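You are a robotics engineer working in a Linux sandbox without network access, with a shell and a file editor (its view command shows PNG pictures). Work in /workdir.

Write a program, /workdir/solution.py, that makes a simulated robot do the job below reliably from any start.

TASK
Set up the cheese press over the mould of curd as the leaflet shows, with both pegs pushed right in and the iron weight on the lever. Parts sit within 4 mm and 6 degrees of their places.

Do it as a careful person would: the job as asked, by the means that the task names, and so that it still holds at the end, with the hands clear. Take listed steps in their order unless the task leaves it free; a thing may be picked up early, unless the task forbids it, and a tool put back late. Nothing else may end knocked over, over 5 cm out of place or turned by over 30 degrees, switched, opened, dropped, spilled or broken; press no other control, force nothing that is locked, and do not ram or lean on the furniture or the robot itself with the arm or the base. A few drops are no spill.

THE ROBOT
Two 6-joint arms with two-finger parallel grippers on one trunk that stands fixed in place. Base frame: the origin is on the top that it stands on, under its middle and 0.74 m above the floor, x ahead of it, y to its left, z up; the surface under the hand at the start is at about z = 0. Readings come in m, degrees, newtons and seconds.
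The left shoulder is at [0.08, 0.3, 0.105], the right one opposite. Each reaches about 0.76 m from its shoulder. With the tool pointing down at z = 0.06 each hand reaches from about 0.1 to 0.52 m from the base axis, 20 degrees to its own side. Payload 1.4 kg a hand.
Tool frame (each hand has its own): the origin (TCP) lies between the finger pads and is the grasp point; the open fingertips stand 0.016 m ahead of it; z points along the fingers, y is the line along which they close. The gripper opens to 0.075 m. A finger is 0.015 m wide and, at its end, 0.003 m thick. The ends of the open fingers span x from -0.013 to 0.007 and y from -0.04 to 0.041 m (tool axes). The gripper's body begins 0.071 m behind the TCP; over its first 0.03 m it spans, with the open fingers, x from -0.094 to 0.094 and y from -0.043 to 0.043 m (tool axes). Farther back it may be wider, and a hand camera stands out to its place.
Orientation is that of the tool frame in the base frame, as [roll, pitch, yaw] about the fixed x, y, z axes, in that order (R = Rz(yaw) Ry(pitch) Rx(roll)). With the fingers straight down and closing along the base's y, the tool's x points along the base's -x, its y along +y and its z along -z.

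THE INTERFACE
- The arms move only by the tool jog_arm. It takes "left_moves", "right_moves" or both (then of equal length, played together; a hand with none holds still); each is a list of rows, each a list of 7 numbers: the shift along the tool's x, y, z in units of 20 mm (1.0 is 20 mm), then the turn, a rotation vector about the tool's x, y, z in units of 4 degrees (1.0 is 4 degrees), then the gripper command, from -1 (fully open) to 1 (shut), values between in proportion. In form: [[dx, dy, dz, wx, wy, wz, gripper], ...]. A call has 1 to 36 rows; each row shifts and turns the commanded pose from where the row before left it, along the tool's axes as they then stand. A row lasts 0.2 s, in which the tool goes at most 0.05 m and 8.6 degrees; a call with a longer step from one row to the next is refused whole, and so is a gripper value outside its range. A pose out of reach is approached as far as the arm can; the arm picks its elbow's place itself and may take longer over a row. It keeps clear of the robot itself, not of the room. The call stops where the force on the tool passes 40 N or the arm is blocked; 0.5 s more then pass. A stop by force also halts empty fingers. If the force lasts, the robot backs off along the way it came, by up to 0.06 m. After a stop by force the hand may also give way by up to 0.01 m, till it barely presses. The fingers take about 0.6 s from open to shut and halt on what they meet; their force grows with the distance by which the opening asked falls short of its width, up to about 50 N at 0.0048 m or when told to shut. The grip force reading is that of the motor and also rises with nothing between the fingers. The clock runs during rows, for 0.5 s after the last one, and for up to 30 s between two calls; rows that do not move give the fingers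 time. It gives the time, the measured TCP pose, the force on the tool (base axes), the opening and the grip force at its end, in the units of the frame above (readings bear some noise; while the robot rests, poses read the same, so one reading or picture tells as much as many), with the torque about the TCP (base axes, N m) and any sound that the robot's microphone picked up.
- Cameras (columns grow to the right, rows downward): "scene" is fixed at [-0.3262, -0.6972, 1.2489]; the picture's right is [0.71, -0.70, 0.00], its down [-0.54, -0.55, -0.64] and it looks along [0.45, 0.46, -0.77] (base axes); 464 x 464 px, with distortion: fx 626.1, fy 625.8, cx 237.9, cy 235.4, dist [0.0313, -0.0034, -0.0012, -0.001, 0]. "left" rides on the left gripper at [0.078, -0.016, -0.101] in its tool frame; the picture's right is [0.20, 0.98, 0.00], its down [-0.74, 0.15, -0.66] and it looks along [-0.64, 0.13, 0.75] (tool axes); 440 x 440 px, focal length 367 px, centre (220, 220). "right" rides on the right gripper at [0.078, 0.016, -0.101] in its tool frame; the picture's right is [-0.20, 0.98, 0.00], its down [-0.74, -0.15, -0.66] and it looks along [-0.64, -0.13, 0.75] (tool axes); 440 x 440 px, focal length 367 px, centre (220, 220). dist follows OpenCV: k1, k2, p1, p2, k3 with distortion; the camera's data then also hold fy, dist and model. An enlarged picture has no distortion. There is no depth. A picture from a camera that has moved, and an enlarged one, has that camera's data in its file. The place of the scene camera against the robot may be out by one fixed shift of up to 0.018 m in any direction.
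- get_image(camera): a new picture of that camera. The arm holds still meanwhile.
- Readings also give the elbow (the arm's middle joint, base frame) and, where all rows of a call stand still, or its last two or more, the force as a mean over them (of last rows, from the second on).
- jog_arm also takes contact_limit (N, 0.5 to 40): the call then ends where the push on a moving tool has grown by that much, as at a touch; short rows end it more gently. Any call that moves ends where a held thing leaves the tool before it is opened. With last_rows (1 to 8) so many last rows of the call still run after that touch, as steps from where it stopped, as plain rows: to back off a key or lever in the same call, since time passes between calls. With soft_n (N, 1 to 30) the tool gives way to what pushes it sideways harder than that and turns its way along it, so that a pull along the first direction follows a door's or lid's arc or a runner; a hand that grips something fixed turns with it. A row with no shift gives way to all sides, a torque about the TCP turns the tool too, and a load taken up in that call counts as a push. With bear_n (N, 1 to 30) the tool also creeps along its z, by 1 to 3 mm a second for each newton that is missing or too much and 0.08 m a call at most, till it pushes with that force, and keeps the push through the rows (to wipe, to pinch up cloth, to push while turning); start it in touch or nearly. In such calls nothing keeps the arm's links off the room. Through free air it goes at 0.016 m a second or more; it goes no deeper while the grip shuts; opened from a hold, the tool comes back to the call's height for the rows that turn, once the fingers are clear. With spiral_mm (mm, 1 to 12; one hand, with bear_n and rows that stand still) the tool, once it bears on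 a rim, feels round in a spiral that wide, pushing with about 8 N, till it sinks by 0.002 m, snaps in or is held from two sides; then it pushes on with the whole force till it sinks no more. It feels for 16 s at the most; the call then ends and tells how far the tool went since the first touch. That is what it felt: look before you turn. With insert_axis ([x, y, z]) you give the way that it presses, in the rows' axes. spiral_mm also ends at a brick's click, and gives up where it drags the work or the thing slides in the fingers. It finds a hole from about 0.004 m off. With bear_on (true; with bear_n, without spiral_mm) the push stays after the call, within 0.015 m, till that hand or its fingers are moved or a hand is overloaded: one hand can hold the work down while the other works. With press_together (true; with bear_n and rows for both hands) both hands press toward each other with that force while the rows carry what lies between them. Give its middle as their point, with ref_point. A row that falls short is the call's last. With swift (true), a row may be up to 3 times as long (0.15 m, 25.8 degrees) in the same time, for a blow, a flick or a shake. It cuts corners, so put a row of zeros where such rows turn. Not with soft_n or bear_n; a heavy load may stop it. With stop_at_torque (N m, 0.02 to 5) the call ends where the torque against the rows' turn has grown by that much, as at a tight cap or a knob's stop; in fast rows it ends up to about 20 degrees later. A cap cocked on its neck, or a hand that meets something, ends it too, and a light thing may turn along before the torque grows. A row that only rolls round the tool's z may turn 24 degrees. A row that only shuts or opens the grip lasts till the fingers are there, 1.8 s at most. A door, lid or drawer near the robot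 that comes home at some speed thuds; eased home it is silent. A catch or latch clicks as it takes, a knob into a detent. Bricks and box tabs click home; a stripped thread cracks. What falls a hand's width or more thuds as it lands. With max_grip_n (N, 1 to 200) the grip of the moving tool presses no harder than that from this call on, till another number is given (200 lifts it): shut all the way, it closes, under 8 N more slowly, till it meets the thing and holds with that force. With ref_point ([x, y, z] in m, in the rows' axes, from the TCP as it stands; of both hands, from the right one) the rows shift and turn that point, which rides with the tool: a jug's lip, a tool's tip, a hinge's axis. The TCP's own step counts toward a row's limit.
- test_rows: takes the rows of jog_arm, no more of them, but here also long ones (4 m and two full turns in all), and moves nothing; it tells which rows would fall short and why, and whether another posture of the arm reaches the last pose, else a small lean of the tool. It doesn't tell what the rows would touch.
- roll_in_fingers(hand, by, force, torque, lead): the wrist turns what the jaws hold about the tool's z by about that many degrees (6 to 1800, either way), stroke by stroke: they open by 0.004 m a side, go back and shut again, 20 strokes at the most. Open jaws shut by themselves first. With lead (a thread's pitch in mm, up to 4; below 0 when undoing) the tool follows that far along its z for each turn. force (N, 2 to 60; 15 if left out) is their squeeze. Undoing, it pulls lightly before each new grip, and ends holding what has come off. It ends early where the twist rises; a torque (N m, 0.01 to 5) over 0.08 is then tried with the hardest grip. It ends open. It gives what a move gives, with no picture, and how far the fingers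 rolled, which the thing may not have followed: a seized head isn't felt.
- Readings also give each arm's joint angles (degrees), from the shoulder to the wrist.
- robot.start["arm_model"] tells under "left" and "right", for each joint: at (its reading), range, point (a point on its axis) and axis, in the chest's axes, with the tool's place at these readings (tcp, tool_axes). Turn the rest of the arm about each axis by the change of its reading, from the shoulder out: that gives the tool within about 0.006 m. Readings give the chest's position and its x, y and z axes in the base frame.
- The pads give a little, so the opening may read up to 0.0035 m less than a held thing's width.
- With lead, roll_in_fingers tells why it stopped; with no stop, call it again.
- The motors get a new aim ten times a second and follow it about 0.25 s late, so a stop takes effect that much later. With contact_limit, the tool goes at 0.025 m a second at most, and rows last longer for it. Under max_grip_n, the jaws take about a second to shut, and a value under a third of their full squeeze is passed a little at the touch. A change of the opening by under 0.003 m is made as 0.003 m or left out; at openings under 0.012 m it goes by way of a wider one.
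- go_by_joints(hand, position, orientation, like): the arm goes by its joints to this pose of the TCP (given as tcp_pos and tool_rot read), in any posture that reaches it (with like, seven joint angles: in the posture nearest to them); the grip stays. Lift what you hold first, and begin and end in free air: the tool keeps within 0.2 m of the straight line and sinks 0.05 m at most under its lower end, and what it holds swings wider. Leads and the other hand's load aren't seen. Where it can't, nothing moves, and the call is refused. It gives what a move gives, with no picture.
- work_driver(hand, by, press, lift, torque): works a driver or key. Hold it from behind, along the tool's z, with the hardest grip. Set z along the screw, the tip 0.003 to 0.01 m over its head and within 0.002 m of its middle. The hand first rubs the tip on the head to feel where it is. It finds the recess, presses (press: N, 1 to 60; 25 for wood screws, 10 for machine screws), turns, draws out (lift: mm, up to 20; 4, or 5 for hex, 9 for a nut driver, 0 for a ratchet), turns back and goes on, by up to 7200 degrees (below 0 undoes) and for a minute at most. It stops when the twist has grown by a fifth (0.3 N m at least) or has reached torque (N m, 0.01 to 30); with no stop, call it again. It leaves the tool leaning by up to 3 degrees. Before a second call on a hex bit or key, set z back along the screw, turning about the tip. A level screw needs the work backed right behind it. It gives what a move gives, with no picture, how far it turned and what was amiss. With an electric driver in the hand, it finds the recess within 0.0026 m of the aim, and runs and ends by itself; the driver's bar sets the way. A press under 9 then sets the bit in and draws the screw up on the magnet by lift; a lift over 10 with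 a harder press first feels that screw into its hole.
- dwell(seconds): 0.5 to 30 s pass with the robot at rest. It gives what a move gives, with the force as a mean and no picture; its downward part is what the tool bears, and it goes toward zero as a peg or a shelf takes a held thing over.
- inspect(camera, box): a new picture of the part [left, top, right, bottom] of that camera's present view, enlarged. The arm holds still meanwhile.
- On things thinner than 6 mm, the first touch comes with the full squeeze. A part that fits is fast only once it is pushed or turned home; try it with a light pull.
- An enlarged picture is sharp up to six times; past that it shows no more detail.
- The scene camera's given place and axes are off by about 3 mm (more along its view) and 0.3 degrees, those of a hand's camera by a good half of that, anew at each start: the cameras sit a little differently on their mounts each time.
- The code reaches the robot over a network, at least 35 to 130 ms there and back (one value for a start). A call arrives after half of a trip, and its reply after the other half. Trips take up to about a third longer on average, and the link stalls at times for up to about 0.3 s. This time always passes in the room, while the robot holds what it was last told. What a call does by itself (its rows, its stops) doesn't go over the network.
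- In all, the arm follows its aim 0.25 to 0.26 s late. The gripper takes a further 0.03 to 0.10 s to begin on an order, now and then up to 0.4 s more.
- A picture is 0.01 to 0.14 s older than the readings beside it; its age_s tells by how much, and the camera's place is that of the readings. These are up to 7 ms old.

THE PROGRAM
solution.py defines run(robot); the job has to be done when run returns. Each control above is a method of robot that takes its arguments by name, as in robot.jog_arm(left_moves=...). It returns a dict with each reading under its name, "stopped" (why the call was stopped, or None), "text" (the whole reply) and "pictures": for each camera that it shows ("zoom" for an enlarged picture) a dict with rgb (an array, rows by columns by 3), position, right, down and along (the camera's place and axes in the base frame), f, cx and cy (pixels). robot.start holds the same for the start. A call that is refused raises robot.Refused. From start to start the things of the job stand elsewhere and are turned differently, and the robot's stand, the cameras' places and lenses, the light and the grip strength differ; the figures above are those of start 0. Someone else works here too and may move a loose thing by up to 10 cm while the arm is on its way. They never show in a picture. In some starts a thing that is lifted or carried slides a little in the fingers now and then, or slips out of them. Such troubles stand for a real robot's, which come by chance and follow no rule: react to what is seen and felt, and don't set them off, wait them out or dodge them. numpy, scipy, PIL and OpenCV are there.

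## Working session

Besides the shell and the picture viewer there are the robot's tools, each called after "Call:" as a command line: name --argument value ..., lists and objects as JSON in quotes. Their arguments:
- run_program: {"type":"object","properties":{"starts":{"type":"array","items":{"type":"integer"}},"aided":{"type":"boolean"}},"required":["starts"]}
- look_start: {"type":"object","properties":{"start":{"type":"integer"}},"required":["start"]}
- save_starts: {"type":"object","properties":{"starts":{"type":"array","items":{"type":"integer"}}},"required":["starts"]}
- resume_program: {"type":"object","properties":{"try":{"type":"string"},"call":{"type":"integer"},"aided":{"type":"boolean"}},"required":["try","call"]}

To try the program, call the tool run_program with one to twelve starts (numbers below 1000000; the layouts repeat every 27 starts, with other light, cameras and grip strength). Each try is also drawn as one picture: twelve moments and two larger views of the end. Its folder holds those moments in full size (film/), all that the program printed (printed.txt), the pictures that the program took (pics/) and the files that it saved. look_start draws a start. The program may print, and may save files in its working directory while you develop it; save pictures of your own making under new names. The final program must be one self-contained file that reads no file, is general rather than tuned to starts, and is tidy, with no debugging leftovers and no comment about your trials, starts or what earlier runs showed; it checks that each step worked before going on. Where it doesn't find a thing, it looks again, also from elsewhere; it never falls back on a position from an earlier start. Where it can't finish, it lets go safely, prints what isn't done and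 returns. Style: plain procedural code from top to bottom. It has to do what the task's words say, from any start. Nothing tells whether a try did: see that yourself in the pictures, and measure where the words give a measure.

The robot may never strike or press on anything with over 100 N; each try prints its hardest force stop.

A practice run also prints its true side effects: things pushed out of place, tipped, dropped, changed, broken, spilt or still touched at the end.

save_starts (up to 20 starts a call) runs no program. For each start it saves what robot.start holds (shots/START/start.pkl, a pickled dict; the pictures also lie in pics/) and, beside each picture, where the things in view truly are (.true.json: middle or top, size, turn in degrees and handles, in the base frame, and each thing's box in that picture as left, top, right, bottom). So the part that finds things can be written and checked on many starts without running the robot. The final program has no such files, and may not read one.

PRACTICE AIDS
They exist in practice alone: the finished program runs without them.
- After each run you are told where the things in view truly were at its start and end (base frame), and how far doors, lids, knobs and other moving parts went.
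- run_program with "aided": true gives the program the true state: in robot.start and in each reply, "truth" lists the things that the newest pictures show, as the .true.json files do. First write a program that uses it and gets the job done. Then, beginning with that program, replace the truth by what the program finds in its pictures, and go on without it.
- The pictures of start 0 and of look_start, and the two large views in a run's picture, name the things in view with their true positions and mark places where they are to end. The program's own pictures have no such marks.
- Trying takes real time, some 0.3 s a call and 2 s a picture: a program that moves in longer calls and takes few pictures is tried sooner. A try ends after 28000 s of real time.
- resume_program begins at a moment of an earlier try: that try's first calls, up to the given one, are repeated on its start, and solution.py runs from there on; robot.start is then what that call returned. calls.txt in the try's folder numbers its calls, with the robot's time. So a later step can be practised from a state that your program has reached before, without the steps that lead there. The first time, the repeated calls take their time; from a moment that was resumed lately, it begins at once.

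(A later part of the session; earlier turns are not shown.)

```bash
cd /workdir; cat src/p9_job.py src/pz_dev.py
```

```text
# ---------------------------------------------------------------- handling things

def tool_for(w, name, T):
    """The pose of the tool that has the held thing at T."""
    return T @ inverse(w["frames"][name][1])


def go(w, hand, T):
    """Takes the tool through free air to a pose, with the other arm out of the way."""
    if not w["held"][OTHER[hand]]:
        park(w, OTHER[hand])
    goal = reading_for(w, hand, T)
    if travel(w, hand, goal):
        return True
    w["shunned"][hand] += (goal,)
    return False


def holds(w, hand):
    """Whether the fingers stand as far apart as the thing between them is wide."""
    width = GRASPS[w["held"][hand]]["width"][w["grasp"][hand]["row"]]
    return max(width - 0.006, 0.0012) < w["width"][hand] < width + 0.004


def open_hand(w, hand):
    """Takes all push off, opens the fingers and draws them back."""
    w["load"][hand] = (0.0, np.zeros(3))
    relax(w, hand)
    w["held"][hand] = None
    work_fingers(w, hand, 5)
    start, back = where(w, hand), BACKS[w["grasp"][hand]["back"]]
    return any(glide(w, hand, start @ shift(*share * back)) for share in (1, 0.7, 0.4))


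def let_go(w, name, parent):
    """Leaves a held thing where it is, and checks that it stays."""
    hand = holder_of(w, name)
    rehang(w, name, parent, doubt(1, 1))
    open_hand(w, hand)
    names = [name] if parent == "room" else [parent, name]
    return any([look(w, camera, names, slides=(4, 12)) for camera in (hand, OTHER[hand], "scene")]) or seek(w, name)


def take(w, name, grasp):
    """Grips a thing, where it stands or in the other hand."""
    hand, G, giver = grasp["hand"], grasp["G"], holder_of(w, name)
    w["opening"][hand], w["grasp"][hand] = GRASPS[name]["opening"][grasp["row"]], grasp
    back = BACKS[grasp["back"]]
    note(w, "TAKE", name, hand, G[:3, 3] / MM, (where(w, name) @ G)[:3, 2], grasp["back"])  # DEV
    if not go(w, hand, where(w, name) @ G @ shift(*back)):
        return False
    look_round(w, hand)
    if look(w, hand, [name], slides=(4,)) is False and look(w, "scene", [name], slides=(4,)) is not True:
        return seek(w, name) and False
    for share in (0.45, 0):
        T = where(w, name) @ G @ shift(*share * back)
        if not glide(w, hand, T):
            return False
        nudge(w, hand, T, 0.002 if share else 0.001)
        if share:
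            look(w, hand, [name], around(G[:3, 3], 0.06))
    note(w, "at grasp", to_twist(inverse(where(w, name) @ G) @ where(w, hand)) / np.repeat([MM, DEG], 3))  # DEV
    w["held"][hand] = name
    work_fingers(w, hand, 6)
    note(w, "closed", w["width"][hand] / MM, w["reply"][hand + "_grip_force"])  # DEV
    if not holds(w, hand):
        open_hand(w, hand)
        loosen(w, name, wobble(w, name, 4))
        return False
    off = to_twist(relative(w, hand, name)[0] @ G) * [1, 0, 1, 0, 1, 0]
    T = from_twist(off) @ inverse(G)
    about = adjoint(inverse(T))
    set_frame(w, name, hand, T, about @ doubt((1.5, 1.5, 1.5), (1.5, 2, 1.5)) @ about.T)
    w["load"][hand] = (NEWTONS[name], apply(T, MIDDLE[name]))
    if giver:
        open_hand(w, giver)
    relax(w, hand)
    return True


def pick_up(w, name, grasp, by):
    """Grips a thing and frees it along a straight line."""
    if not take(w, name, grasp):
        return False
    hand, start = grasp["hand"], where(w, name)
    for share in (min(0.008 / np.linalg.norm(by), 1), 1):
        T = tool_for(w, name, moved(start, share * by))
        glide(w, hand, T, 0.025)
        nudge(w, hand, T, 0.002)
        note(w, "lift", to_twist(inverse(T) @ where(w, hand)) / np.repeat([MM, DEG], 3), push_on(w, hand), w["width"][hand] / MM)  # DEV
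    for camera in (hand, "scene"):
        look(w, camera, [name], slides=(3, 10))
    return holds(w, hand)


def adopt(w, name, route):
    """Of the ways in which a held thing looks the same, goes by the one that the route has."""
    hand, T = w["frames"][name]
    turned = min(symmetries(name), key=lambda S: gap(T @ S, inverse(route["G"]))[1])
    rehang(w, name, hand, wobble(w, name, 0.5), turned)
    w["grasp"][hand]["back"] = route["back"]
    return hand


def set_down(w, name, route):
    """Stands a held thing on the table."""
    hand, station = adopt(w, name, route), route["station"]
    note(w, "SET DOWN", name, hand, station[:3, 3] / MM)  # DEV
    if not any(go(w, hand, tool_for(w, name, moved(station, height * UP))) for height in (0.04, 0.025)):
        return False
    loosen(w, name, wobble(w, name, 0.7))
    look_round(w, hand)
    look(w, "scene", [name])
    if not holds(w, hand):
        return False
    for height in (0.008, -0.002):
        glide(w, hand, tool_for(w, name, moved(station, height * UP)), 0.02)
        nudge(w, hand, tool_for(w, name, moved(station, height * UP)))
    open_hand(w, hand)
    stand_at(w, name, station, 3)
    return any([look(w, camera, [name], slides=(4, 12)) for camera in (hand, "scene")]) or seek(w, name)


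def hand_over(w, name, route):
    """Gives a held thing to the other hand."""
    hand = adopt(w, name, route)
    note(w, "HAND OVER", name, hand, route["station"][:3, 3] / MM)  # DEV
    if not go(w, hand, route["station"] @ route["G"]) or not holds(w, hand):
        return False
    nudge(w, hand, route["station"] @ route["G"], 0.003)
    loosen(w, name, wobble(w, name, 0.7))
    look(w, "scene", [name])
    return take(w, name, route["next"])


# ---------------------------------------------------------------- seating a part

def push_on(w, hand):
    """The force that the arm's springs put on the tool, beyond what it carries."""
    q = w["q"][hand]
    arms = np.array([torques(hand, links(hand, q), (0, 0, 0), way) for way in np.eye(3)]).T
    band = FRICTION * STIFFNESS
    return np.linalg.lstsq(arms / band[:, None], (w["aim"][hand] - aim_for(w, hand, q)) / FRICTION, rcond=None)[0]


def lead_doubt(w, name, point, meets):
    """The spread of a leading point across its way in, against what it meets (room axes)."""
    T = where(w, name)
    across = T[:3, :3] @ (np.eye(3) - 0.7 * np.outer(way_in(name), way_in(name))) @ adjoint(shift(*-np.array(point)))[:3]
    return across @ relative(w, meets, name)[2] @ across.T


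def look_at_leads(w, name, cameras):
    for camera, (point, meets, reach) in itertools.product(cameras, LEADS[name]):
        look(w, camera, [meets, name], around(point, reach))


def hover(w, name, left):
    """The tool pose that has the part this far before its seat."""
    return tool_for(w, name, before_seat(w, name, left))


def stroke_balls(w, name):
    """The room that the arm with this part needs to seat it and to draw back."""
    hand = holder_of(w, name)
    way = reading_for(w, hand, np.array([where(w, hand), hover(w, name, 0),
                                         hover(w, name, 0) @ shift(*BACKS[w["grasp"][hand]["back"]])]))
    return body_balls(w, hand, way[~np.isnan(way).any(1)]).reshape(-1, 4)


def line_up(w, name, left):
    """Brings a held part to this distance before its seat, watched from as many sides as it takes."""
    hand = holder_of(w, name)
    helper = OTHER[hand]
    look_at_leads(w, name, (hand, "scene"))
    for attempt in range(5):
        glide(w, hand, hover(w, name, left + 0.006 * (attempt == 0)), 0.025)
        if attempt:
            nudge(w, hand, hover(w, name, left), 0.0006)
            look_at_leads(w, name, [helper, hand] if w["held"][helper] else [helper])
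        doubts = [lead_doubt(w, name, point, meets) for point, meets, _ in LEADS[name]]
        k = np.argmax([np.trace(spread) for spread in doubts])
        sure = np.trace(doubts[k]) < 0.0006 ** 2
        note(w, "line up", name, np.array(off_line(w, name)) / MM, np.sqrt(np.trace(doubts[k])) / MM)  # DEV
        if (attempt == 0 or not sure) and attempt < 4 and not w["held"][helper]:
            point, meets, reach = LEADS[name][k]
            w["opening"][helper] = OPEN
            watch(w, helper, [meets, name], around(point, reach), doubts[k], stroke_balls(w, name))
            look_round(w, helper)
            look_at_leads(w, name, [helper])
        elif off_line(w, name)[1] < 0.001 and abs(off_line(w, name)[0] - left) < 0.002:
            return True
    return off_line(w, name)[1] < 0.002


def drive(w, name, left):
    """Moves a held part in till that much of the way is left; False if that takes force."""
    hand = holder_of(w, name)
    way = seat_of(w, name)[:3, :3] @ way_in(name)
    step = 0.006
    for _ in range(40):
        now = off_line(w, name)[0]
        note(w, "drive", np.array(off_line(w, name)) / MM, round(push_on(w, hand) @ way, 1), push_on(w, hand), np.round(gap(where(w, name), seat_of(w, name))[1] / DEG, 1))  # DEV
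        if now < left + 0.001:
            return True
        if (push_on(w, hand) @ way > SEATS[name][3]
                or not glide(w, hand, hover(w, name, max(now - step, left - 0.001)), 0.025)):
            break
        step = np.clip(1.5 * (now - off_line(w, name)[0]), 0.003, 0.005 if name == "short peg" else 0.015)
    return False


def hold_level(w, hand):
    """The free hand grips the lever and holds its hole before that of the post."""
    if not w["held"][hand]:
        company = [(1, stroke_balls(w, "short peg"))]
        if not any(take(w, "lever", grasp) for grasp in levelling_grasps(w, hand, company)[:3]):
            return False
    hole = shift(-0.1322, 0, 0.0225)
    for _ in range(4):
        for camera in HANDS:
            look(w, camera, ["drilled post", "lever"], around(hole[:3, 3], 0.05))
        goal = seat_of(w, "lever") @ hole @ spin(1, -0.7 * DEG) @ inverse(hole)
        miss = apply(inverse(goal @ hole) @ where(w, "lever"), hole[:3, 3])
        note(w, "LEVEL", miss / MM, to_twist(inverse(goal) @ where(w, "lever"))[3:] / DEG, push_on(w, hand))  # DEV
        if np.hypot(miss[0], miss[2]) < 0.001:
            break
        glide(w, hand, tool_for(w, "lever", goal), 0.015)
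        nudge(w, hand, tool_for(w, "lever", goal), 0.0005, 2)
    return np.hypot(miss[0], miss[2]) < 0.0025


def enter(w, name):
    """Lines a held part up and starts it into its seat, drawing back where it catches."""
    hand, depth = holder_of(w, name), SEATS[name][2]
    bite = 0.023 if name == "short peg" else min(depth, 0.009)
    for _ in range(3):
        loosen(w, name, wobble(w, name, 0.7))
        if not holds(w, hand) or not line_up(w, name, depth + 0.005):
            return False
        if name == "short peg" and not (hold_level(w, OTHER[hand]) and line_up(w, name, depth + 0.003)):
            return False
        if drive(w, name, depth - bite):
            look_at_leads(w, name, HANDS if w["held"][OTHER[hand]] else [OTHER[hand]])
            if off_line(w, name)[0] < depth - bite + 0.004:
                return True
        note(w, "CAUGHT", name)  # DEV
        relax(w, hand)
        glide(w, hand, hover(w, name, depth + 0.008), 0.025)
    return False


def press_in(w, name, left):
    """Takes an entered part on till that much of its way is left, and lets go."""
    hand = holder_of(w, name)
    for _ in range(3):
        drive(w, name, left or (-0.003 if "peg" in name else 0.001))
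        loosen(w, name, wobble(w, name, 0.5))
        look_at_leads(w, name, [OTHER[hand]])
        look(w, OTHER[hand], [name])
        note(w, "driven", np.array(off_line(w, name)) / MM)  # DEV
        if off_line(w, name)[0] < left + 0.002:
            break
    let_go(w, name, SEATS[name][0])
    note(w, "RESULT", name, to_twist(inverse(seat_of(w, name)) @ where(w, name)) / np.repeat([MM, DEG], 3), is_home(w, name))  # DEV


def put_in(w, name, route):
    """Takes a held part to its seat, sets it in and lets go."""
    hand, depth = adopt(w, name, route), SEATS[name][2]
    note(w, "PUT IN", name, hand, hover(w, name, 0)[:3, 2], reading_for(w, hand, hover(w, name, 0)) / DEG)  # DEV
    if any(go(w, hand, hover(w, name, depth + extra)) for extra in (0.025, 0.012)):
        if enter(w, name):
            press_in(w, name, route["left"])
        else:
            w["shunned"][hand] += (w["q"][hand],)
    if name == "short peg" and holder_of(w, "lever"):
        let_go(w, "lever", "drilled post")
    dev_truth(w)  # DEV


# ---------------------------------------------------------------- the job

def check_grip(w, name):
    """Looks for a thing that has left the fingers; False if it isn't found."""
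    hand = holder_of(w, name)
    if not hand or holds(w, hand):
        return True
    note(w, "LOST", name)  # DEV
    rehang(w, name, "room", doubt(20, 20))
    open_hand(w, hand)
    return seek(w, name)


def fit_home(w, name):
    """Does one step of the leaflet, and again till the part is seen in its seat."""
    w["shunned"] = dict.fromkeys(HANDS, ())
    for _ in range(12):
        if not check_grip(w, name):
            return False
        if is_home(w, name):
            return True
        if "peg" in name and not holder_of(w, name) and is_entered(w, name):
            grasp = plan_slide(w, name, where(w, name), seat_of(w, name))
            note(w, "FINISH", name, grasp["value"], grasp["share"])  # DEV
            if grasp["value"] > 0 and take(w, name, grasp):
                press_in(w, name, (1 - grasp["share"]) * off_line(w, name)[0])
            continue
        route = plan_step(w, name)
        note(w, "ROUTE", name, *([route["value"], route["drawn"], route["left"]] if route else []))  # DEV
        if route is None:
            continue
        if route["drawn"]:
            if pick_up(w, name, route["draw"], route["drawn"] * route["draw"]["share"] * unit(freeing(w, name))):
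                let_go(w, name, "peg block")
        elif "pick" in route and not pick_up(w, name, route["pick"], freeing(w, name)):
            continue
        elif route["station"] is not None:
            (hand_over if route["in air"] else set_down)(w, name, route)
        elif "pick" not in route:
            put_in(w, name, route)
    return False


def move_on_table(w, name, routes):
    """Takes a thing to the first of these places that it gets to."""
    for route in routes[:4]:
        if not check_grip(w, name):
            return False
        if holder_of(w, name) or pick_up(w, name, route["pick"], freeing(w, name)):
            if set_down(w, name, route):
                return True
    return not holder_of(w, name) or put_away(w, name)


def put_away(w, name):
    """Sets a held thing down at the nearest free place."""
    routes = routes_to_table(w, name, None, 6000)
    routes.sort(key=lambda route: hardness(route["value"]) + 10 * gap(route["station"], where(w, name))[0])
    return any(holder_of(w, name) and set_down(w, name, route) for route in routes[:6])


def make_room(w):
    """Clears the base, and moves it if the arms can't work well where it stands."""
    base = where(w, "base")
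    for name in SEATS:
        balls = placed(moved(where(w, name), -0.01 * UP), part_balls(name))
        if room_to_things(balls[None], obstacles([("base", base)]))[0] < 0 and balls[:, 2].min() > 0.03:
            routes = routes_to_table(w, name, way_out_of(w, name))
            move_on_table(w, name, [route for route in routes if gap(route["station"], base)[0] > 0.35])
    move_on_table(w, "base", better_sites(w))


def survey(w, name):
    """Measures a thing from two sides with each hand's camera."""
    for hand in HANDS:
        park(w, OTHER[hand])
        for _ in range(2):
            watch(w, hand, [name], CORNERS[name], np.eye(3) * 0.003 ** 2)
            look_round(w, hand)


def run(robot):
    w = new_world(robot)
    dev_begin(w)  # DEV
    for hand in HANDS:
        park(w, hand)
    for name in ("base", "peg block", "rack", *SEATS):
        look(w, "scene", [name])
    survey(w, "base")
    make_room(w)
    dev_truth(w)  # DEV
    for name in SEATS:
        if not fit_home(w, name):
            print("Not done:", name)
            break
        w["done"].append(name)
    for hand in HANDS:
        if w["held"][hand]:
            put_away(w, w["held"][hand])
        park(w, hand)
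    dev_end(w)  # DEV
#DEV{
import sys, time, pickle, os
sys.path.insert(0, "/workdir/dev")
np.set_printoptions(precision=1, suppress=True, linewidth=170)


def note(w, *words):
    if "log" in w:
        print("%6.1f %5.0f" % (w.get("reply", {}).get("clock", 0), time.process_time()),
              *[round(x, 2) if isinstance(x, float) else x for x in words], file=w["log"], flush=True)


def dev_reply(w, reply):
    if "log" in w:
        for t in reply.get("truth") or []:
            w["truth"][t["name"]] = t


def dev_fit(w, view, name, fit):
    if "log" not in w or fit is None:
        return
    bad = fit["worth"] < GOOD_FIT.get(name, 0.36)
    note(w, "   fit%s" % (" BAD" if bad else ""), w["calls"], view["camera"], name, "q%.2f s%.1f n%d" % (fit["quality"], fit["surprise"], fit["length"]), "slid %d" % fit["slid"] if fit["slid"] else "")
    pickle.dump({"call": w["calls"], "name": name, "camera": view["camera"], "f": view["f"], "centre": view["centre"], "pose": fit["pose"],
                 "quality": fit["quality"], "spread": relative(w, CAMERAS[view["camera"]], name)[2],
                 "w": {k: w[k] for k in ("frames", "q", "width", "errors", "load", "held")}}, w["fits"])
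    w["fits"].flush()
    view.setdefault("raw", np.clip(view["rgb"], 0, 255).astype(np.uint8)[..., ::-1])
    img = view.setdefault("drawn", view["raw"].copy())
    uv = pixels(view, apply(fit["pose"] @ inverse(fit["about"]), fit["marks"]["X"]))
    for (u, v), m in zip(uv, fit["match"]):
        if 0 <= u < view["size"] - 1 and 0 <= v < view["size"] - 1:
            img[int(round(v)), int(round(u))] = (0, 255, 0) if m > 0.4 else (255, 0, 255)
    os.makedirs("fits", exist_ok=True)
    cv2.imwrite("fits/%04d.png" % w["calls"], img)


def true_world(w):
    import truth
    P = truth.true_poses(list(w["truth"].values()), fixtures=False)
    return P


def dev_truth(w):
    if not w["truth"]:
        return
    P = true_world(w)
    B, b = inverse(P["base"]), inverse(where(w, "base"))
    note(w, "TRUTH base", P["base"][:3, 3] / MM, w["truth"]["cheese press base"]["yaw"], "believed", where(w, "base")[:3, 3] / MM)
    import truth
    for t in w["truth"].values():
        n = truth.NAMES.get(t["name"])
        if n in SEATS and w["frames"][n][0] != "room":
            note(w, "TRUTH", n, apply(B, t["centre"]) / MM, t["yaw"], t["tilt"], t["foot_top_z"], "believed", apply(b @ where(w, n), MIDDLE[n]) / MM)


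def seek(w, name):
    note(w, "SEEK", name)
    snap(w, "scene")
    set_frame(w, name, "room", true_world(w)[name], doubt((3, 3, 1), (0.3, 0.3, 2)))
    return True


class Counting:
    def __init__(self, w):
        self.w, self.robot = w, w["robot"]

    def __getattr__(self, key):
        if key not in ("start", "Refused"):
            self.w["calls"] += 1
        return getattr(self.robot, key)


def dev_begin(w):
    import truth
    w["robot"], w["fits"] = Counting(w), open("fits.pkl", "wb")
    w["log"], w["truth"], w["calls"] = open("log.txt", "w"), {}, 0
    for t in w["robot"].start.get("truth") or []:
        w["truth"][t["name"]] = t
    P = truth.true_poses(list(w["truth"].values()))
    c = P["peg block"][:3, 3] - [-.111, .12, 0]
    P.setdefault("ram", shift(c[0], c[1], .004))
    P.setdefault("long peg", P["peg block"] @ shift(-.03, -.0448, .03) @ spin(0, -np.pi / 2))
    P.setdefault("short peg", P["peg block"] @ shift(.03, -.0448, .03) @ spin(0, -np.pi / 2))
    for n, T in P.items():
        about = adjoint(pose(T[:3, :3].T))
        set_frame(w, n, "room", T, about @ doubt((3, 3, 0.7), (0.2, 0.2, 2)) @ about.T)


def dev_end(w):
    snap(w, "scene")
    dev_truth(w)
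#DEV}
```

```bash
cd /workdir; python3 tools/build.py dev; head -c 600 tools/build.py; python3 -c "import ast;ast.parse(open('solution.py').read())"; wc solution.py
```

```text
import sys,glob,re
def build(files,final=False):
    s='\n\n'.join(open(f).read() for f in files)
    if final:
        s=re.sub(r'[ ]*#DEV\{.*?#DEV\}\n','',s,flags=re.S)
        s=''.join(l for l in s.splitlines(True) if '# DEV' not in l)
        s=re.sub(r'\n{4,}','\n\n\n',s).rstrip()+'\n'
    return s
if __name__=='__main__':
    parts=sorted(glob.glob('/workdir/src/p*.py'))
    open('/workdir/dev/core.py','w').write(build(parts))
    if 'final' in sys.argv: open('/workdir/solution.py','w').write(build(parts,True))
    elif 'dev' in sys.argv: open('/workdir/solution.py','w').write(build(par 2189 12798 97615 solution.py
```

Call:
run_program --starts '[3,6,21,7,14,4]' --aided true

```text
start 3: the program ran to its end; ended at 699 s after 507 calls; force stops 1, the hardest at 47 N; side effects: none; picture: runs/018_start3/film.png
truly, at the start (base frame, m): cheese press base middle [0.264, 0.042, 0.027], turned -54.0 degrees; whey dish middle [0.253, 0.322, 0.009], turned -100.0 degrees; cheese mould middle [0.409, 0.39, 0.036], turned -104.0 degrees; round follower middle [0.197, 0.514, 0.019], turned -35.0 degrees; drilled post middle [0.475, -0.146, 0.119], turned -92.0 degrees; plain post middle [0.615, -0.167, 0.119], turned -77.0 degrees; guide rail middle [0.23, -0.466, 0.008], turned -53.0 degrees; square ram middle [0.458, -0.35, 0.047], turned -90.0 degrees; press lever middle [0.488, 0.05, 0.038], turned -90.0 degrees; iron weight middle [0.359, 0.493, 0.017], turned 7.0 degrees; short peg middle [0.311, -0.26, 0.031], turned -90.0 degrees; leaflet middle [0.64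, 0.305, 0.133], turned -94.0 degrees
truly, at the end (base frame, m): cheese press base middle [0.265, 0.116, 0.027], turned 12.0 degrees; whey dish middle [0.212, 0.105, 0.055], turned 9.0 degrees; cheese mould middle [0.212, 0.104, 0.086], turned -161.0 degrees; round follower middle [0.213, 0.105, 0.117], turned -123.0 degrees; drilled post middle [0.138, 0.09, 0.136], turned 12.0 degrees; plain post middle [0.285, 0.12, 0.136], turned 11.0 degrees; guide rail middle [0.23, -0.466, 0.008], turned -53.0 degrees; square ram middle [0.458, -0.35, 0.047], turned -90.0 degrees; press lever middle [0.488, 0.05, 0.038], turned -90.0 degrees; iron weight middle [0.359, 0.493, 0.017], turned 7.0 degrees; long peg middle [0.143, 0.064, 0.031], turned 12.0 degrees; short peg middle [0.311, -0.26, 0.031], turned -90.0 degrees
Not done: rail

start 6: the program ran to its end; ended at 970 s after 694 calls; force stops 0; side effects: none; picture: runs/018_start6/film.png
truly, at the start (base frame, m): cheese press base middle [0.222, -0.138, 0.027], turned -97.0 degrees; whey dish middle [0.152, 0.125, 0.009], turned -165.0 degrees; cheese mould middle [0.458, 0.085, 0.036], turned -98.0 degrees; round follower middle [0.233, 0.294, 0.019], turned -154.0 degrees; drilled post middle [0.578, -0.56, 0.119], turned -113.0 degrees; plain post middle [0.559, -0.298, 0.119], turned -85.0 degrees; guide rail middle [0.233, -0.599, 0.008], turned 153.0 degrees; square ram middle [0.458, -0.55, 0.047], turned -90.0 degrees; press lever middle [0.488, -0.15, 0.038], turned -90.0 degrees; iron weight middle [0.347, 0.18, 0.017], turned -166.0 degrees; long peg middle [0.332, -0.4, 0.03], turned -90.0 degrees; short peg middle [0.311, -0.46, 0.031], turned -90.0 degrees; leaflet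 middle [0.628, 0.201, 0.133], turned -91.0 degrees
truly, at the end (base frame, m): cheese press base middle [0.228, -0.105, 0.027], turned -40.0 degrees; whey dish middle [0.188, -0.069, 0.055], turned 11.0 degrees; cheese mould middle [0.187, -0.068, 0.086], turned -126.0 degrees; drilled post middle [0.129, -0.021, 0.136], turned -40.0 degrees; plain post middle [0.243, -0.118, 0.136], turned -40.0 degrees; guide rail middle [0.233, -0.599, 0.008], turned 153.0 degrees; square ram middle [0.458, -0.55, 0.047], turned -90.0 degrees; press lever middle [0.488, -0.15, 0.038], turned -90.0 degrees; iron weight middle [0.347, 0.18, 0.017], turned -166.0 degrees; long peg middle [0.112, -0.041, 0.031], turned -40.0 degrees; short peg middle [0.311, -0.46, 0.031], turned -90.0 degrees
Not done: long peg

start 21: the program ran to its end; ended at 1339 s after 899 calls; force stops 0; side effects: none; picture: runs/018_start21/film.png
truly, at the start (base frame, m): cheese press base middle [0.317, -0.071, 0.027], turned 87.0 degrees; whey dish middle [0.206, 0.261, 0.009], turned 171.0 degrees; cheese mould middle [0.448, 0.195, 0.036], turned -45.0 degrees; round follower middle [0.344, 0.423, 0.019], turned 156.0 degrees; drilled post middle [0.171, -0.467, 0.119], turned -13.0 degrees; plain post middle [0.125, -0.2, 0.119], turned -175.0 degrees; guide rail middle [0.314, -0.55, 0.008], turned -163.0 degrees; square ram middle [0.458, -0.45, 0.047], turned -90.0 degrees; press lever middle [0.556, -0.159, 0.026], turned 83.0 degrees; iron weight middle [0.434, 0.307, 0.017], turned 158.0 degrees; long peg middle [0.332, -0.3, 0.03], turned -90.0 degrees; short peg middle [0.311, -0.36, 0.031], turned -90.0 degrees; leaflet middle [0.641, 0.238, 0.133], turned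 -94.0 degrees
truly, at the end (base frame, m): cheese press base middle [0.249, 0.068, 0.027], turned 46.0 degrees; whey dish middle [0.209, 0.029, 0.055], turned 3.0 degrees; cheese mould middle [0.21, 0.029, 0.086], turned -87.0 degrees; round follower middle [0.21, 0.03, 0.117], turned 90.0 degrees; drilled post middle [0.158, -0.024, 0.137], turned -135.0 degrees; plain post middle [0.263, 0.082, 0.136], turned -135.0 degrees; guide rail middle [0.211, 0.029, 0.174], turned -135.0 degrees; square ram middle [0.211, 0.03, 0.179], turned -44.0 degrees; press lever middle [0.251, 0.071, 0.239], turned 45.0 degrees; iron weight middle [0.348, 0.17, 0.257], turned 120.0 degrees; short peg middle [0.165, -0.029, 0.234], turned 44.0 degrees

start 7: the program ran to its end; ended at 160 s after 75 calls; force stops 0; side effects: ch base is still touched; picture: runs/018_start7/film.png
truly, at the start (base frame, m): cheese press base middle [0.244, -0.109, 0.027], turned -6.0 degrees; whey dish middle [0.201, 0.087, 0.009], turned -159.0 degrees; cheese mould middle [0.332, 0.196, 0.036], turned -97.0 degrees; round follower middle [0.262, 0.328, 0.019], turned -98.0 degrees; drilled post middle [0.173, -0.124, 0.061], turned 43.0 degrees; plain post middle [0.555, -0.17, 0.119], turned 38.0 degrees; guide rail middle [0.289, -0.506, 0.008], turned 21.0 degrees; square ram middle [0.458, -0.45, 0.047], turned -90.0 degrees; press lever middle [0.488, -0.05, 0.038], turned -90.0 degrees; iron weight middle [0.228, 0.43, 0.017], turned -59.0 degrees; long peg middle [0.332, -0.3, 0.03], turned -90.0 degrees; short peg middle [0.311, -0.36, 0.031], turned -90.0 degrees; leaflet middle [0.634, 0.14, 0.133], turned -90.0 degrees
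truly, at the end (base frame, m): cheese press base middle [0.244, -0.109, 0.056], turned -6.0 degrees; whey dish middle [0.201, 0.087, 0.009], turned -159.0 degrees; cheese mould middle [0.332, 0.196, 0.036], turned -97.0 degrees; drilled post middle [0.172, -0.124, 0.09], turned -180.0 degrees; plain post middle [0.555, -0.17, 0.119], turned 38.0 degrees; guide rail middle [0.289, -0.506, 0.008], turned 21.0 degrees; square ram middle [0.458, -0.45, 0.047], turned -90.0 degrees; press lever middle [0.488, -0.05, 0.038], turned -90.0 degrees; iron weight middle [0.228, 0.43, 0.017], turned -59.0 degrees; long peg middle [0.332, -0.3, 0.03], turned -90.0 degrees; short peg middle [0.311, -0.36, 0.031], turned -90.0 degrees
Not done: dish

start 14: the program ran to its end; ended at 787 s after 543 calls; force stops 0; side effects: none; picture: runs/018_start14/film.png
truly, at the start (base frame, m): cheese press base middle [0.314, -0.283, 0.027], turned -92.0 degrees; whey dish middle [0.057, -0.121, 0.009], turned -12.0 degrees; cheese mould middle [0.332, 0.012, 0.036], turned 143.0 degrees; round follower middle [0.169, 0.009, 0.019], turned -2.0 degrees; drilled post middle [0.171, -0.232, 0.119], turned -134.0 degrees; plain post middle [0.554, -0.494, 0.119], turned 62.0 degrees; guide rail middle [0.245, -0.657, 0.008], turned -27.0 degrees; square ram middle [0.408, -0.65, 0.047], turned -90.0 degrees; press lever middle [0.438, -0.25, 0.038], turned -90.0 degrees; iron weight middle [0.374, 0.138, 0.017], turned -69.0 degrees; long peg middle [0.282, -0.5, 0.03], turned -90.0 degrees; short peg middle [0.261, -0.56, 0.031], turned -90.0 degrees; leaflet middle [0.595, -0.038, 0.133], turned -87.0 degrees
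truly, at the end (base frame, m): cheese press base middle [0.314, -0.284, 0.027], turned -92.0 degrees; whey dish middle [0.316, -0.23, 0.055], turned 15.0 degrees; cheese mould middle [0.315, -0.229, 0.086], turned 135.0 degrees; round follower middle [0.316, -0.228, 0.117], turned -31.0 degrees; drilled post middle [0.32, -0.154, 0.136], turned -92.0 degrees; plain post middle [0.313, -0.304, 0.136], turned 89.0 degrees; guide rail middle [0.245, -0.657, 0.008], turned -27.0 degrees; square ram middle [0.408, -0.65, 0.047], turned -90.0 degrees; press lever middle [0.438, -0.25, 0.038], turned -90.0 degrees; iron weight middle [0.374, 0.138, 0.017], turned -69.0 degrees; long peg middle [0.293, -0.153, 0.031], turned -92.0 degrees; short peg middle [0.261, -0.56, 0.031], turned -90.0 degrees
Not done: long peg

start 4: the program ran to its end; ended at 571 s after 382 calls; force stops 1, the hardest at 49 N; side effects: none; picture: runs/018_start4/film.png
truly, at the start (base frame, m): cheese press base middle [0.326, -0.107, 0.027], turned -92.0 degrees; whey dish middle [0.16, -0.141, 0.009], turned 24.0 degrees; cheese mould middle [0.375, 0.154, 0.036], turned 77.0 degrees; round follower middle [0.269, 0.394, 0.019], turned -91.0 degrees; drilled post middle [0.547, -0.312, 0.119], turned 8.0 degrees; plain post middle [0.554, -0.44, 0.119], turned -170.0 degrees; guide rail middle [0.312, -0.552, 0.008], turned -70.0 degrees; square ram middle [0.408, -0.5, 0.047], turned -90.0 degrees; press lever middle [0.438, -0.1, 0.038], turned -90.0 degrees; iron weight middle [0.324, 0.266, 0.017], turned 120.0 degrees; long peg middle [0.282, -0.35, 0.03], turned -90.0 degrees; short peg middle [0.261, -0.41, 0.031], turned -90.0 degrees; leaflet middle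 [0.583, 0.212, 0.133], turned -87.0 degrees
truly, at the end (base frame, m): cheese press base middle [0.285, -0.143, 0.027], turned -92.0 degrees; whey dish middle [0.289, -0.087, 0.055], turned 169.0 degrees; cheese mould middle [0.286, -0.085, 0.086], turned 27.0 degrees; round follower middle [0.286, -0.085, 0.117], turned 178.0 degrees; drilled post middle [0.289, -0.013, 0.136], turned 89.0 degrees; plain post middle [0.285, -0.163, 0.136], turned -91.0 degrees; guide rail middle [0.312, -0.552, 0.008], turned -70.0 degrees; square ram middle [0.408, -0.5, 0.047], turned -90.0 degrees; press lever middle [0.438, -0.1, 0.038], turned -90.0 degrees; iron weight middle [0.324, 0.266, 0.017], turned 120.0 degrees; long peg middle [0.282, -0.35, 0.03], turned -90.0 degrees; short peg middle [0.261, -0.41, 0.031], turned -90.0 degrees
Not done: long peg
```

```bash
cd /workdir; for s in 3 6; do echo == $s; grep "[A-Z][A-Z][A-Z]" runs/018_start$s/log.txt | grep -v "TRUTH\|BAD" | cut -c1-130 | tail -42; done
```

```text
== 3
 211.7   133 PUT IN dish left [-0.1 -0.2 -1. ] [ 32.2   1.1 119.1  59.6  77.9 102.3]
 249.6   137 RESULT dish [ 0.4  0.3  0.1  0.   0.  -0.2] True
 249.6   138 ROUTE mould 2.0 0 0
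 249.6   138 TAKE mould left [40.   3.7 65.4] [ 0.6  0.  -0.8] 0
 276.9   139 ROUTE mould 4.0 0 0
 276.9   139 PUT IN mould left [ 0.3 -0.6 -0.8] [ 55.9 -35.  137.   40.1  81.5  -8.4]
 323.5   147 RESULT mould [ 0.4 -0.8  0.1 -0.4 -0.2  0.4] True
 323.5   147 ROUTE follower 1.8 0 0
 323.5   147 TAKE follower left [-0.  -5.2 32.6] [ 0.2  0.3 -0.9] 0
 351.6   148 ROUTE follower 2.25 0 0
 351.6   148 PUT IN follower left [ 0.3 -0.2 -0.9] [ 51.2 -14.3 115.7  61.6  93.4  15.3]
 390.1   154 RESULT follower [ 0.6  0.2 -0.8 -0.2 -0.  -0.1] True
 390.1   155 ROUTE drilled post 2.0 0 0
 390.1   155 TAKE drilled post right [ -0.   -4.5 127.7] [ 1.  -0.  -0.2] 0
 416.1   156 ROUTE drilled post 4.0 0 0
 416.1   156 PUT IN drilled post right [-0.2  1.  -0.2] [ 64.2  -9.5 145.1 -33.4  52.4  -8.5]
 475.1   164 RESULT drilled post [ 0.4  0.1  0.3 -0.1  0.1 -0.9] True
 475.1   164 ROUTE plain post 2.0 0 0
 475.1   164 TAKE plain post right [ -0.   -4.8 128.5] [ 0.9  0.2 -0.3] 0
 507.0   166 ROUTE plain post 4.0 0 0
 507.0   166 PUT IN plain post right [-0.2  0.9 -0.3] [ 47.4  13.1 109.5  -1.3  39.9 -27. ]
 549.3   170 RESULT plain post [ 0.2  0.   0.8  0.  -0.1 -0.8] True
 549.3   176 ROUTE long peg 1.36 0 0.05
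 549.3   176 TAKE long peg right [ -3.2  -5.6 -18.6] [ 0.4 -0.5 -0.8] 0
 586.5   180 ROUTE long peg 1.36 0 0.05
 586.5   180 PUT IN long peg right [ 0.2  0.4 -0.9] [ 79.8   4.5 122.   30.2  96.1 -27.7]
 639.4   187 RESULT long peg [ -0.4   1.8 -47.5   1.3   0.5  -0.1] False
 639.4   187 FINISH long peg 0.65 1
 639.4   187 TAKE long peg right [  0.7  -2.7 -21.1] [-0.3  0.7 -0.6] 0
 677.2   189 RESULT long peg [-0.4  0.3  0.6 -0.8  0.5  0.4] True
 677.2   191 ROUTE rail
 677.2   192 ROUTE rail
 677.2   193 ROUTE rail
 677.2   194 ROUTE rail
 677.2   196 ROUTE rail
 677.2   197 ROUTE rail
 677.2   198 ROUTE rail
 677.2   199 ROUTE rail
 677.2   200 ROUTE rail
 677.2   202 ROUTE rail
 677.2   203 ROUTE rail
 677.2   204 ROUTE rail
== 6
 511.6   182 ROUTE plain post 3.6 0 0
 511.6   182 PUT IN plain post right [ 0.6  0.7 -0.5] [ 40.5 -45.8 136.2  30.6  83.5  -5.7]
 566.7   196 ROUTE plain post 0.56 0 0
 566.7   196 HAND OVER plain post right [592.4 133.9 368.9]
 581.3   196 TAKE plain post left [  0.    2.  134.6] [ 0.6 -0.8 -0.2] 0
 601.9   197 ROUTE plain post 3.54 0 0
 601.9   197 PUT IN plain post left [-0.6 -0.7 -0.5] [ 45.4  29.   89.4  49.3  28.7 101.4]
 636.5   200 RESULT plain post [ 0.1 -0.1  0.6 -0.1 -0.   0.1] True
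 636.5   205 ROUTE long peg 0.62 0.05 0.05
 636.5   205 TAKE long peg right [ -0.   -5.4 -19.6] [ 0.5 -0.  -0.9] 2
 675.5   209 ROUTE long peg 1.01 0 0.05
 675.5   209 TAKE long peg right [  0.5  -1.7 -16.8] [ 0.4  0.2 -0.9] 0
 696.0   212 ROUTE long peg 1.29 0 0.05
 696.0   212 PUT IN long peg right [ 0.2  0.3 -0.9] [ 85.  -13.5 137.1  40.9 101.2  32. ]
 771.3   223 RESULT long peg [ -0.1   2.1 -48.8  -0.1   0.4   0.2] False
 771.3   224 FINISH long peg 0.8 1
 771.3   224 TAKE long peg right [ -0.   -2.8 -21.1] [ 0.5  0.6 -0.6] 0
 807.4   226 RESULT long peg [-1.4 -1.4 -3.5  0.5 -0.5 -0.5] False
 807.4   226 FINISH long peg 0.78 1
 807.4   226 TAKE long peg right [ -0.   -2.8 -21.1] [ 0.5  0.6 -0.6] 0
 827.4   227 RESULT long peg [-0.2 -1.7 -4.6  0.4 -0.7 -0.1] False
 827.4   228 FINISH long peg 0.81 1
 827.4   228 TAKE long peg right [ -0.   -2.8 -21.1] [ 0.5  0.6 -0.6] 0
 846.0   229 RESULT long peg [-0.4 -1.8 -5.   0.5 -0.6 -0.4] False
 846.0   229 FINISH long peg 0.81 1
 846.0   229 TAKE long peg right [ -0.   -2.8 -21.1] [ 0.5  0.6 -0.6] 0
 863.0   230 RESULT long peg [-0.8 -1.9 -5.2  0.3 -0.6  0.2] False
 863.0   231 FINISH long peg 0.81 1
 863.0   231 TAKE long peg right [ -0.   -2.8 -21.1] [ 0.5  0.6 -0.6] 0
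 883.2   232 RESULT long peg [-1.3 -1.8 -4.9  0.4 -0.5 -0.2] False
 883.2   232 FINISH long peg 0.8 1
 883.2   232 TAKE long peg right [ -0.   -2.8 -21.1] [ 0.5  0.6 -0.6] 0
 902.7   233 RESULT long peg [-1.  -1.7 -5.   0.4 -0.6  0. ] False
 902.7   234 FINISH long peg 0.81 1
 902.7   234 TAKE long peg right [ -0.   -2.8 -21.1] [ 0.5  0.6 -0.6] 0
 923.0   235 RESULT long peg [-0.5 -1.9 -5.8  0.3 -0.7 -0. ] False
 923.0   235 FINISH long peg 0.81 1
 923.0   235 TAKE long peg right [ -0.   -2.8 -21.1] [ 0.5  0.6 -0.6] 0
 941.9   236 RESULT long peg [-0.9 -1.9 -5.5  0.3 -0.7  0. ] False
 941.9   237 FINISH long peg 0.81 1
 941.9   237 TAKE long peg right [ -0.   -2.8 -21.1] [ 0.5  0.6 -0.6] 0
 958.8   238 RESULT long peg [-1.1 -2.  -5.8  0.3 -0.6  0.3] False
```

View /workdir/runs/018_start21/film.png

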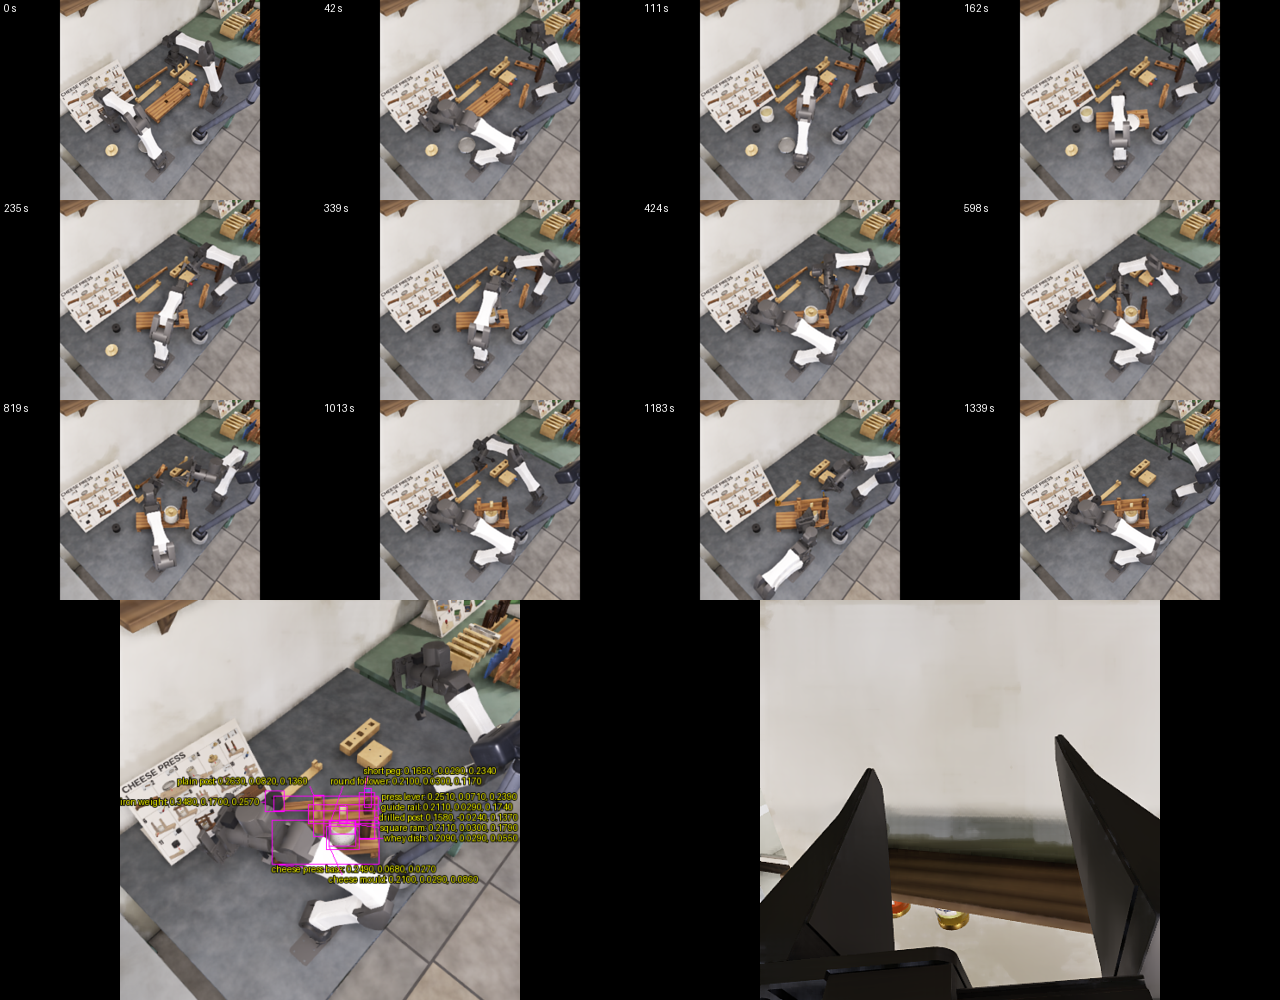

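```bash
cd /workdir; for s in 3 4; do echo == $s; grep -B7 -A5 STOPPED runs/018_start$s/log.txt | cut -c1-200; done; echo == 7; grep "[A-Z][A-Z][A-Z]" runs/018_start7/log.txt | cut -c1-130 | uniq -f2 | head -30
```

```text
== 3
 127.2   127    fit 65 left drilled post q0.53 s0.6 n201 
 127.2   127    fit 65 left cradle q0.90 s0.7 n124 
 127.2   127    fit 65 left rack q0.77 s0.9 n126 
 127.2   128    fit 65 left peg block q0.77 s0.8 n186 
 127.2   128    fit 66 left base q0.74 s0.5 n1566 
 129.8   128    fit 68 left base q0.71 s1.9 n1284 
 133.7   128 at grasp [ 0.6 -0.1 -9.9  0.  -0.8  0.1]
 134.7   128 STOPPED stopped in row 1 (left hand): the force on the tool passed its limit at 47 N (the readings are from after the stop); the commanded pose is now the measured one
 134.7   128 closed 31.5 0.0
 140.5   128 TAKE base left [ 16.4 -34.   49.4] [ 0.1 -0.1 -1. ] 0
 140.5   128 path left 0.04 2
 141.5   128 arrived left [-0.   0.  -0.2  0.3  0.4  0.1]
 141.5   128    fit 79 left base q0.76 s0.3 n1183 
== 4
 111.9    80    fit 54 right lever q0.58 s1.8 n330 
 111.9    80    fit 54 right cradle q0.54 s0.7 n387 
 111.9    80    fit 54 right mould q0.67 s1.5 n88 
 111.9    81    fit BAD 54 right dish q0.29 s3.4 n190 
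 111.9    81    fit 55 right base q0.66 s0.2 n1254 
 116.9    81    fit 60 right base q0.71 s1.6 n1086 
 121.1    81 at grasp [ 1.2  3.  -9.   0.3  0.5  0.3]
 122.2    81 STOPPED stopped in row 1 (right hand): the force on the tool passed its limit at 49 N (the readings are from after the stop); the commanded pose is now the measured one
 122.2    81 closed 36.3 0.2
 128.2    81 TRUTH base [ 285. -143.    0.] -92.0 believed [ 285.  -143.7    0.5]
 128.2    81 ROUTE dish 2.0 0 0
 128.2    81 TAKE dish right [43.3 25.3 21.5] [ 0.3 -0.2 -0.9] 0
 128.2    81 path right 0.04 3
== 7
  25.5    16    fit BAD 19 left drilled post q0.13 s2.0 n876 
  28.9    17    fit BAD 22 left drilled post q0.11 s2.2 n1363 
  40.8    18    fit BAD 27 right base q0.21 s1.6 n1080 
  40.8    19    fit BAD 27 right drilled post q0.08 s1.7 n819 
  40.8    19    fit BAD 27 right dish q0.19 s4.4 n142 
  44.5    19    fit BAD 30 right base q0.15 s2.0 n1365 
  44.5    20    fit BAD 30 right drilled post q0.06 s0.9 n1255 
  44.5    22 TAKE drilled post left [ -4.8   0.  128.5] [-0.3 -0.2 -0.9] 0
  57.8    22    fit BAD 35 left drilled post q0.10 s3.1 n801 
  57.8    22    fit BAD 36 left drilled post q0.09 s3.3 n888 
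  57.8    22 SEEK drilled post
  57.8    22 TAKE drilled post left [ -4.8   0.  128.5] [-0.3 -0.2 -0.9] 0
  60.1    23    fit BAD 40 left drilled post q0.10 s1.3 n897 
  60.1    23    fit BAD 41 left drilled post q0.08 s1.1 n1047 
  60.1    23 SEEK drilled post
  60.1    23 TAKE drilled post left [ -4.8   0.  128.5] [-0.3 -0.2 -0.9] 0
  62.3    23    fit BAD 45 left drilled post q0.09 s0.4 n900 
  62.3    24    fit BAD 46 left drilled post q0.07 s0.7 n1053 
  62.3    24 SEEK drilled post
  62.3    24 TAKE drilled post left [ -4.8   0.  128.5] [-0.3 -0.2 -0.9] 0
  64.5    24    fit BAD 50 left drilled post q0.08 s0.5 n891 
  64.5    24    fit BAD 51 left drilled post q0.08 s0.4 n1287 
  64.5    24 SEEK drilled post
  64.5    77 SITE [ 244.3 -109.5] -6 55.63 [26.1  4.1  3.4  3.8  7.   1.9  3.4  2.   1.9  1.9]
  64.5    77 SITE [356.7 -82.1] -93 40.26 [5.3 4.1 3.4 3.7 5.2 1.9 2.1 1.9 1.9 1.9]
  64.5    77 SITE [413.1 415.2] -75 44.53 [5.7 4.1 2.  4.  5.4 1.9 3.4 3.4 1.9 1.9]
  64.5    77 TAKE base left [ 15.4 -34.   48. ] [ 0.5 -0.1 -0.9] 2
 130.0    78 SET DOWN base left [356.7 -82.1   0. ]
 130.0   122 SET DOWN base left [413.1 415.2   0. ]
 130.0   165 SET DOWN base left [414.2 448.4   0. ]
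```

```bash
cd /workdir; awk '$1>771 && $1<828' runs/018_start6/log.txt | cut -c1-110 | grep -v "path\|arrived" | head -60
```

```text
 771.3   223    fit 530 right base q0.64 s2.3 n837 
 771.3   223    fit 530 right long peg q0.62 s3.1 n981 
 771.3   223    fit 531 left base q0.75 s0.2 n445 
 771.3   223    fit 531 left long peg q0.46 s3.4 n378 
 771.3   223 RESULT long peg [ -0.1   2.1 -48.8  -0.1   0.4   0.2] False
 771.3   223 TRUTH base [ 227. -105.    0.] -40.0 believed [ 226.5 -104.6    0.2]
 771.3   223 TRUTH dish [-53.1   1.1  55. ] 11.0 0 [0.046, 0.064] believed [-53.9   1.2  55.1]
 771.3   223 TRUTH mould [-55.2   2.   86. ] -126.0 0 [0.05, 0.122] believed [-55.5   1.5  86.2]
 771.3   223 TRUTH follower [-54.5   1.2 117. ] 126.0 0 [0.098, 0.136] believed [-55.8   1.  116.3]
 771.3   223 TRUTH drilled post [-129.2   -0.1  136. ] -39.0 0 [0.017, 0.255] believed [-129.9   -0.1  135.8]
 771.3   223 TRUTH plain post [ 20.6   0.3 136. ] -40.0 0 [0.017, 0.255] believed [ 20.1   0.1 136. ]
 771.3   223 TRUTH long peg [-129.4  -76.    30. ] -41.0 91 [0.018, 0.042] believed [-129.9  -75.8   28.8]
 771.3   224 FINISH long peg 0.8 1
 771.3   224 TAKE long peg right [ -0.   -2.8 -21.1] [ 0.5  0.6 -0.6] 0
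 784.9   224    fit 536 right base q0.71 s1.4 n702 
 784.9   225    fit 536 right lever q0.58 s0.7 n88 
 784.9   225    fit 536 right drilled post q0.71 s1.2 n535 
 784.9   225    fit 536 right plain post q0.87 s1.0 n186 
 784.9   225    fit 536 right mould q0.87 s0.9 n129 
 784.9   225    fit 536 right dish q0.61 s1.2 n190 
 784.9   225    fit 536 right long peg q0.56 s1.5 n279 
 784.9   225    fit 537 right long peg q0.53 s1.2 n1732 slid 4
 789.4   225    fit 541 right long peg q0.73 s1.3 n408 
 791.2   225 at grasp [-0.6 -0.1 -0.6  0.  -0.3  0.1]
 793.4   225 closed 16.2 59.7
 794.6   225 drive [52.4  2.4] -0.2 [-0.2 -0.1  0.1] 1.9
 795.9   225 drive [46.1  1.5] 0.5 [-0.2  0.8 -1.1] 0.5
 797.1   225 drive [37.2  1.7] 4.3 [ 1.7  4.1 -5.5] 0.1
 798.6   225 drive [21.9  1.6] 2.4 [ 0.7  2.5 -3.9] 0.6
 800.2   225 drive [6.1 1.5] 3.0 [ 1.1  3.  -4.7] 0.5
 801.7   225 drive [1.8 2. ] 10.5 [  5.2   9.3 -11.4] 1.5
 801.7   225 driven [1.8 2. ]
 807.4   226    fit 553 right base q0.60 s0.7 n885 
 807.4   226    fit 553 right long peg q0.58 s1.5 n1215 
 807.4   226 RESULT long peg [-1.4 -1.4 -3.5  0.5 -0.5 -0.5] False
 807.4   226 FINISH long peg 0.78 1
 807.4   226 TAKE long peg right [ -0.   -2.8 -21.1] [ 0.5  0.6 -0.6] 0
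 809.2   226    fit 556 right base q0.64 s1.4 n702 
 809.2   226    fit 556 right drilled post q0.83 s3.0 n540 
 809.2   226    fit 556 right plain post q0.87 s2.4 n342 
 809.2   226    fit 556 right mould q0.83 s1.1 n162 
 809.2   226    fit 556 right dish q0.65 s1.0 n253 
 809.2   226    fit 556 right long peg q0.70 s0.8 n264 
 809.2   227    fit 557 right long peg q0.52 s0.6 n1579 
 812.7   227    fit 560 right long peg q0.76 s1.0 n394 
 817.2   227 at grasp [ 2.  -0.6  0.6  0.   0.2 -0.4]
 819.2   227 closed 16.5 60.5
 820.4   227 drive [3.6 3.3] -0.5 [-0.3 -0.3  0.2] 1.2
 821.7   227 drive [2.9 0.4] 9.7 [ 5.   8.3 -9.7] 1.2
 821.7   227 driven [2.9 0.4]
 821.7   227 drive [2.9 0.4] 9.7 [ 5.   8.3 -9.7] 1.2
 821.7   227 driven [2.9 0.4]
 821.7   227 drive [2.9 0.4] 9.7 [ 5.   8.3 -9.7] 1.2
 821.7   227 driven [2.9 0.4]
 827.4   227    fit 571 right base q0.56 s1.4 n1035 
 827.4   227    fit 571 right long peg q0.60 s1.1 n1188 
 827.4   227 RESULT long peg [-0.2 -1.7 -4.6  0.4 -0.7 -0.1] False
 827.4   228 FINISH long peg 0.81 1
 827.4   228 TAKE long peg right [ -0.   -2.8 -21.1] [ 0.5  0.6 -0.6] 0
```

```bash
cd /workdir; cat tools/montage.py | head -20; python3 tools/montage.py v/a.png 3 440 runs/018_start6/fits/0531.png runs/018_start6/fits/0537.png runs/018_start6/fits/0553.png runs/018_start6/fits/0557.png runs/018_start6/fits/0560.png runs/018_start6/fits/0571.png
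```

```text
import sys
from PIL import Image, ImageDraw
def montage(files,out,cols,size=None,labels=None):
    ims=[Image.open(f).convert('RGB') if isinstance(f,str) else Image.fromarray(f) for f in files]
    if size: ims=[i.resize((size,int(size*i.size[1]/i.size[0])),Image.LANCZOS) for i in ims]
    w=max(i.size[0] for i in ims);h=max(i.size[1] for i in ims)
    rows=(len(ims)+cols-1)//cols
    M=Image.new('RGB',(w*cols,h*rows))
    d=ImageDraw.Draw(M)
    for k,i in enumerate(ims):
        M.paste(i,((k%cols)*w,(k//cols)*h))
        l=labels[k] if labels else (files[k][-32:] if isinstance(files[k],str) else str(k))
        d.text(((k%cols)*w+2,(k//cols)*h+2),l,fill=(255,255,0))
    M.save(out)
if __name__=='__main__':
    montage(sys.argv[4:],sys.argv[1],int(sys.argv[2]),int(sys.argv[3]) or None)
```

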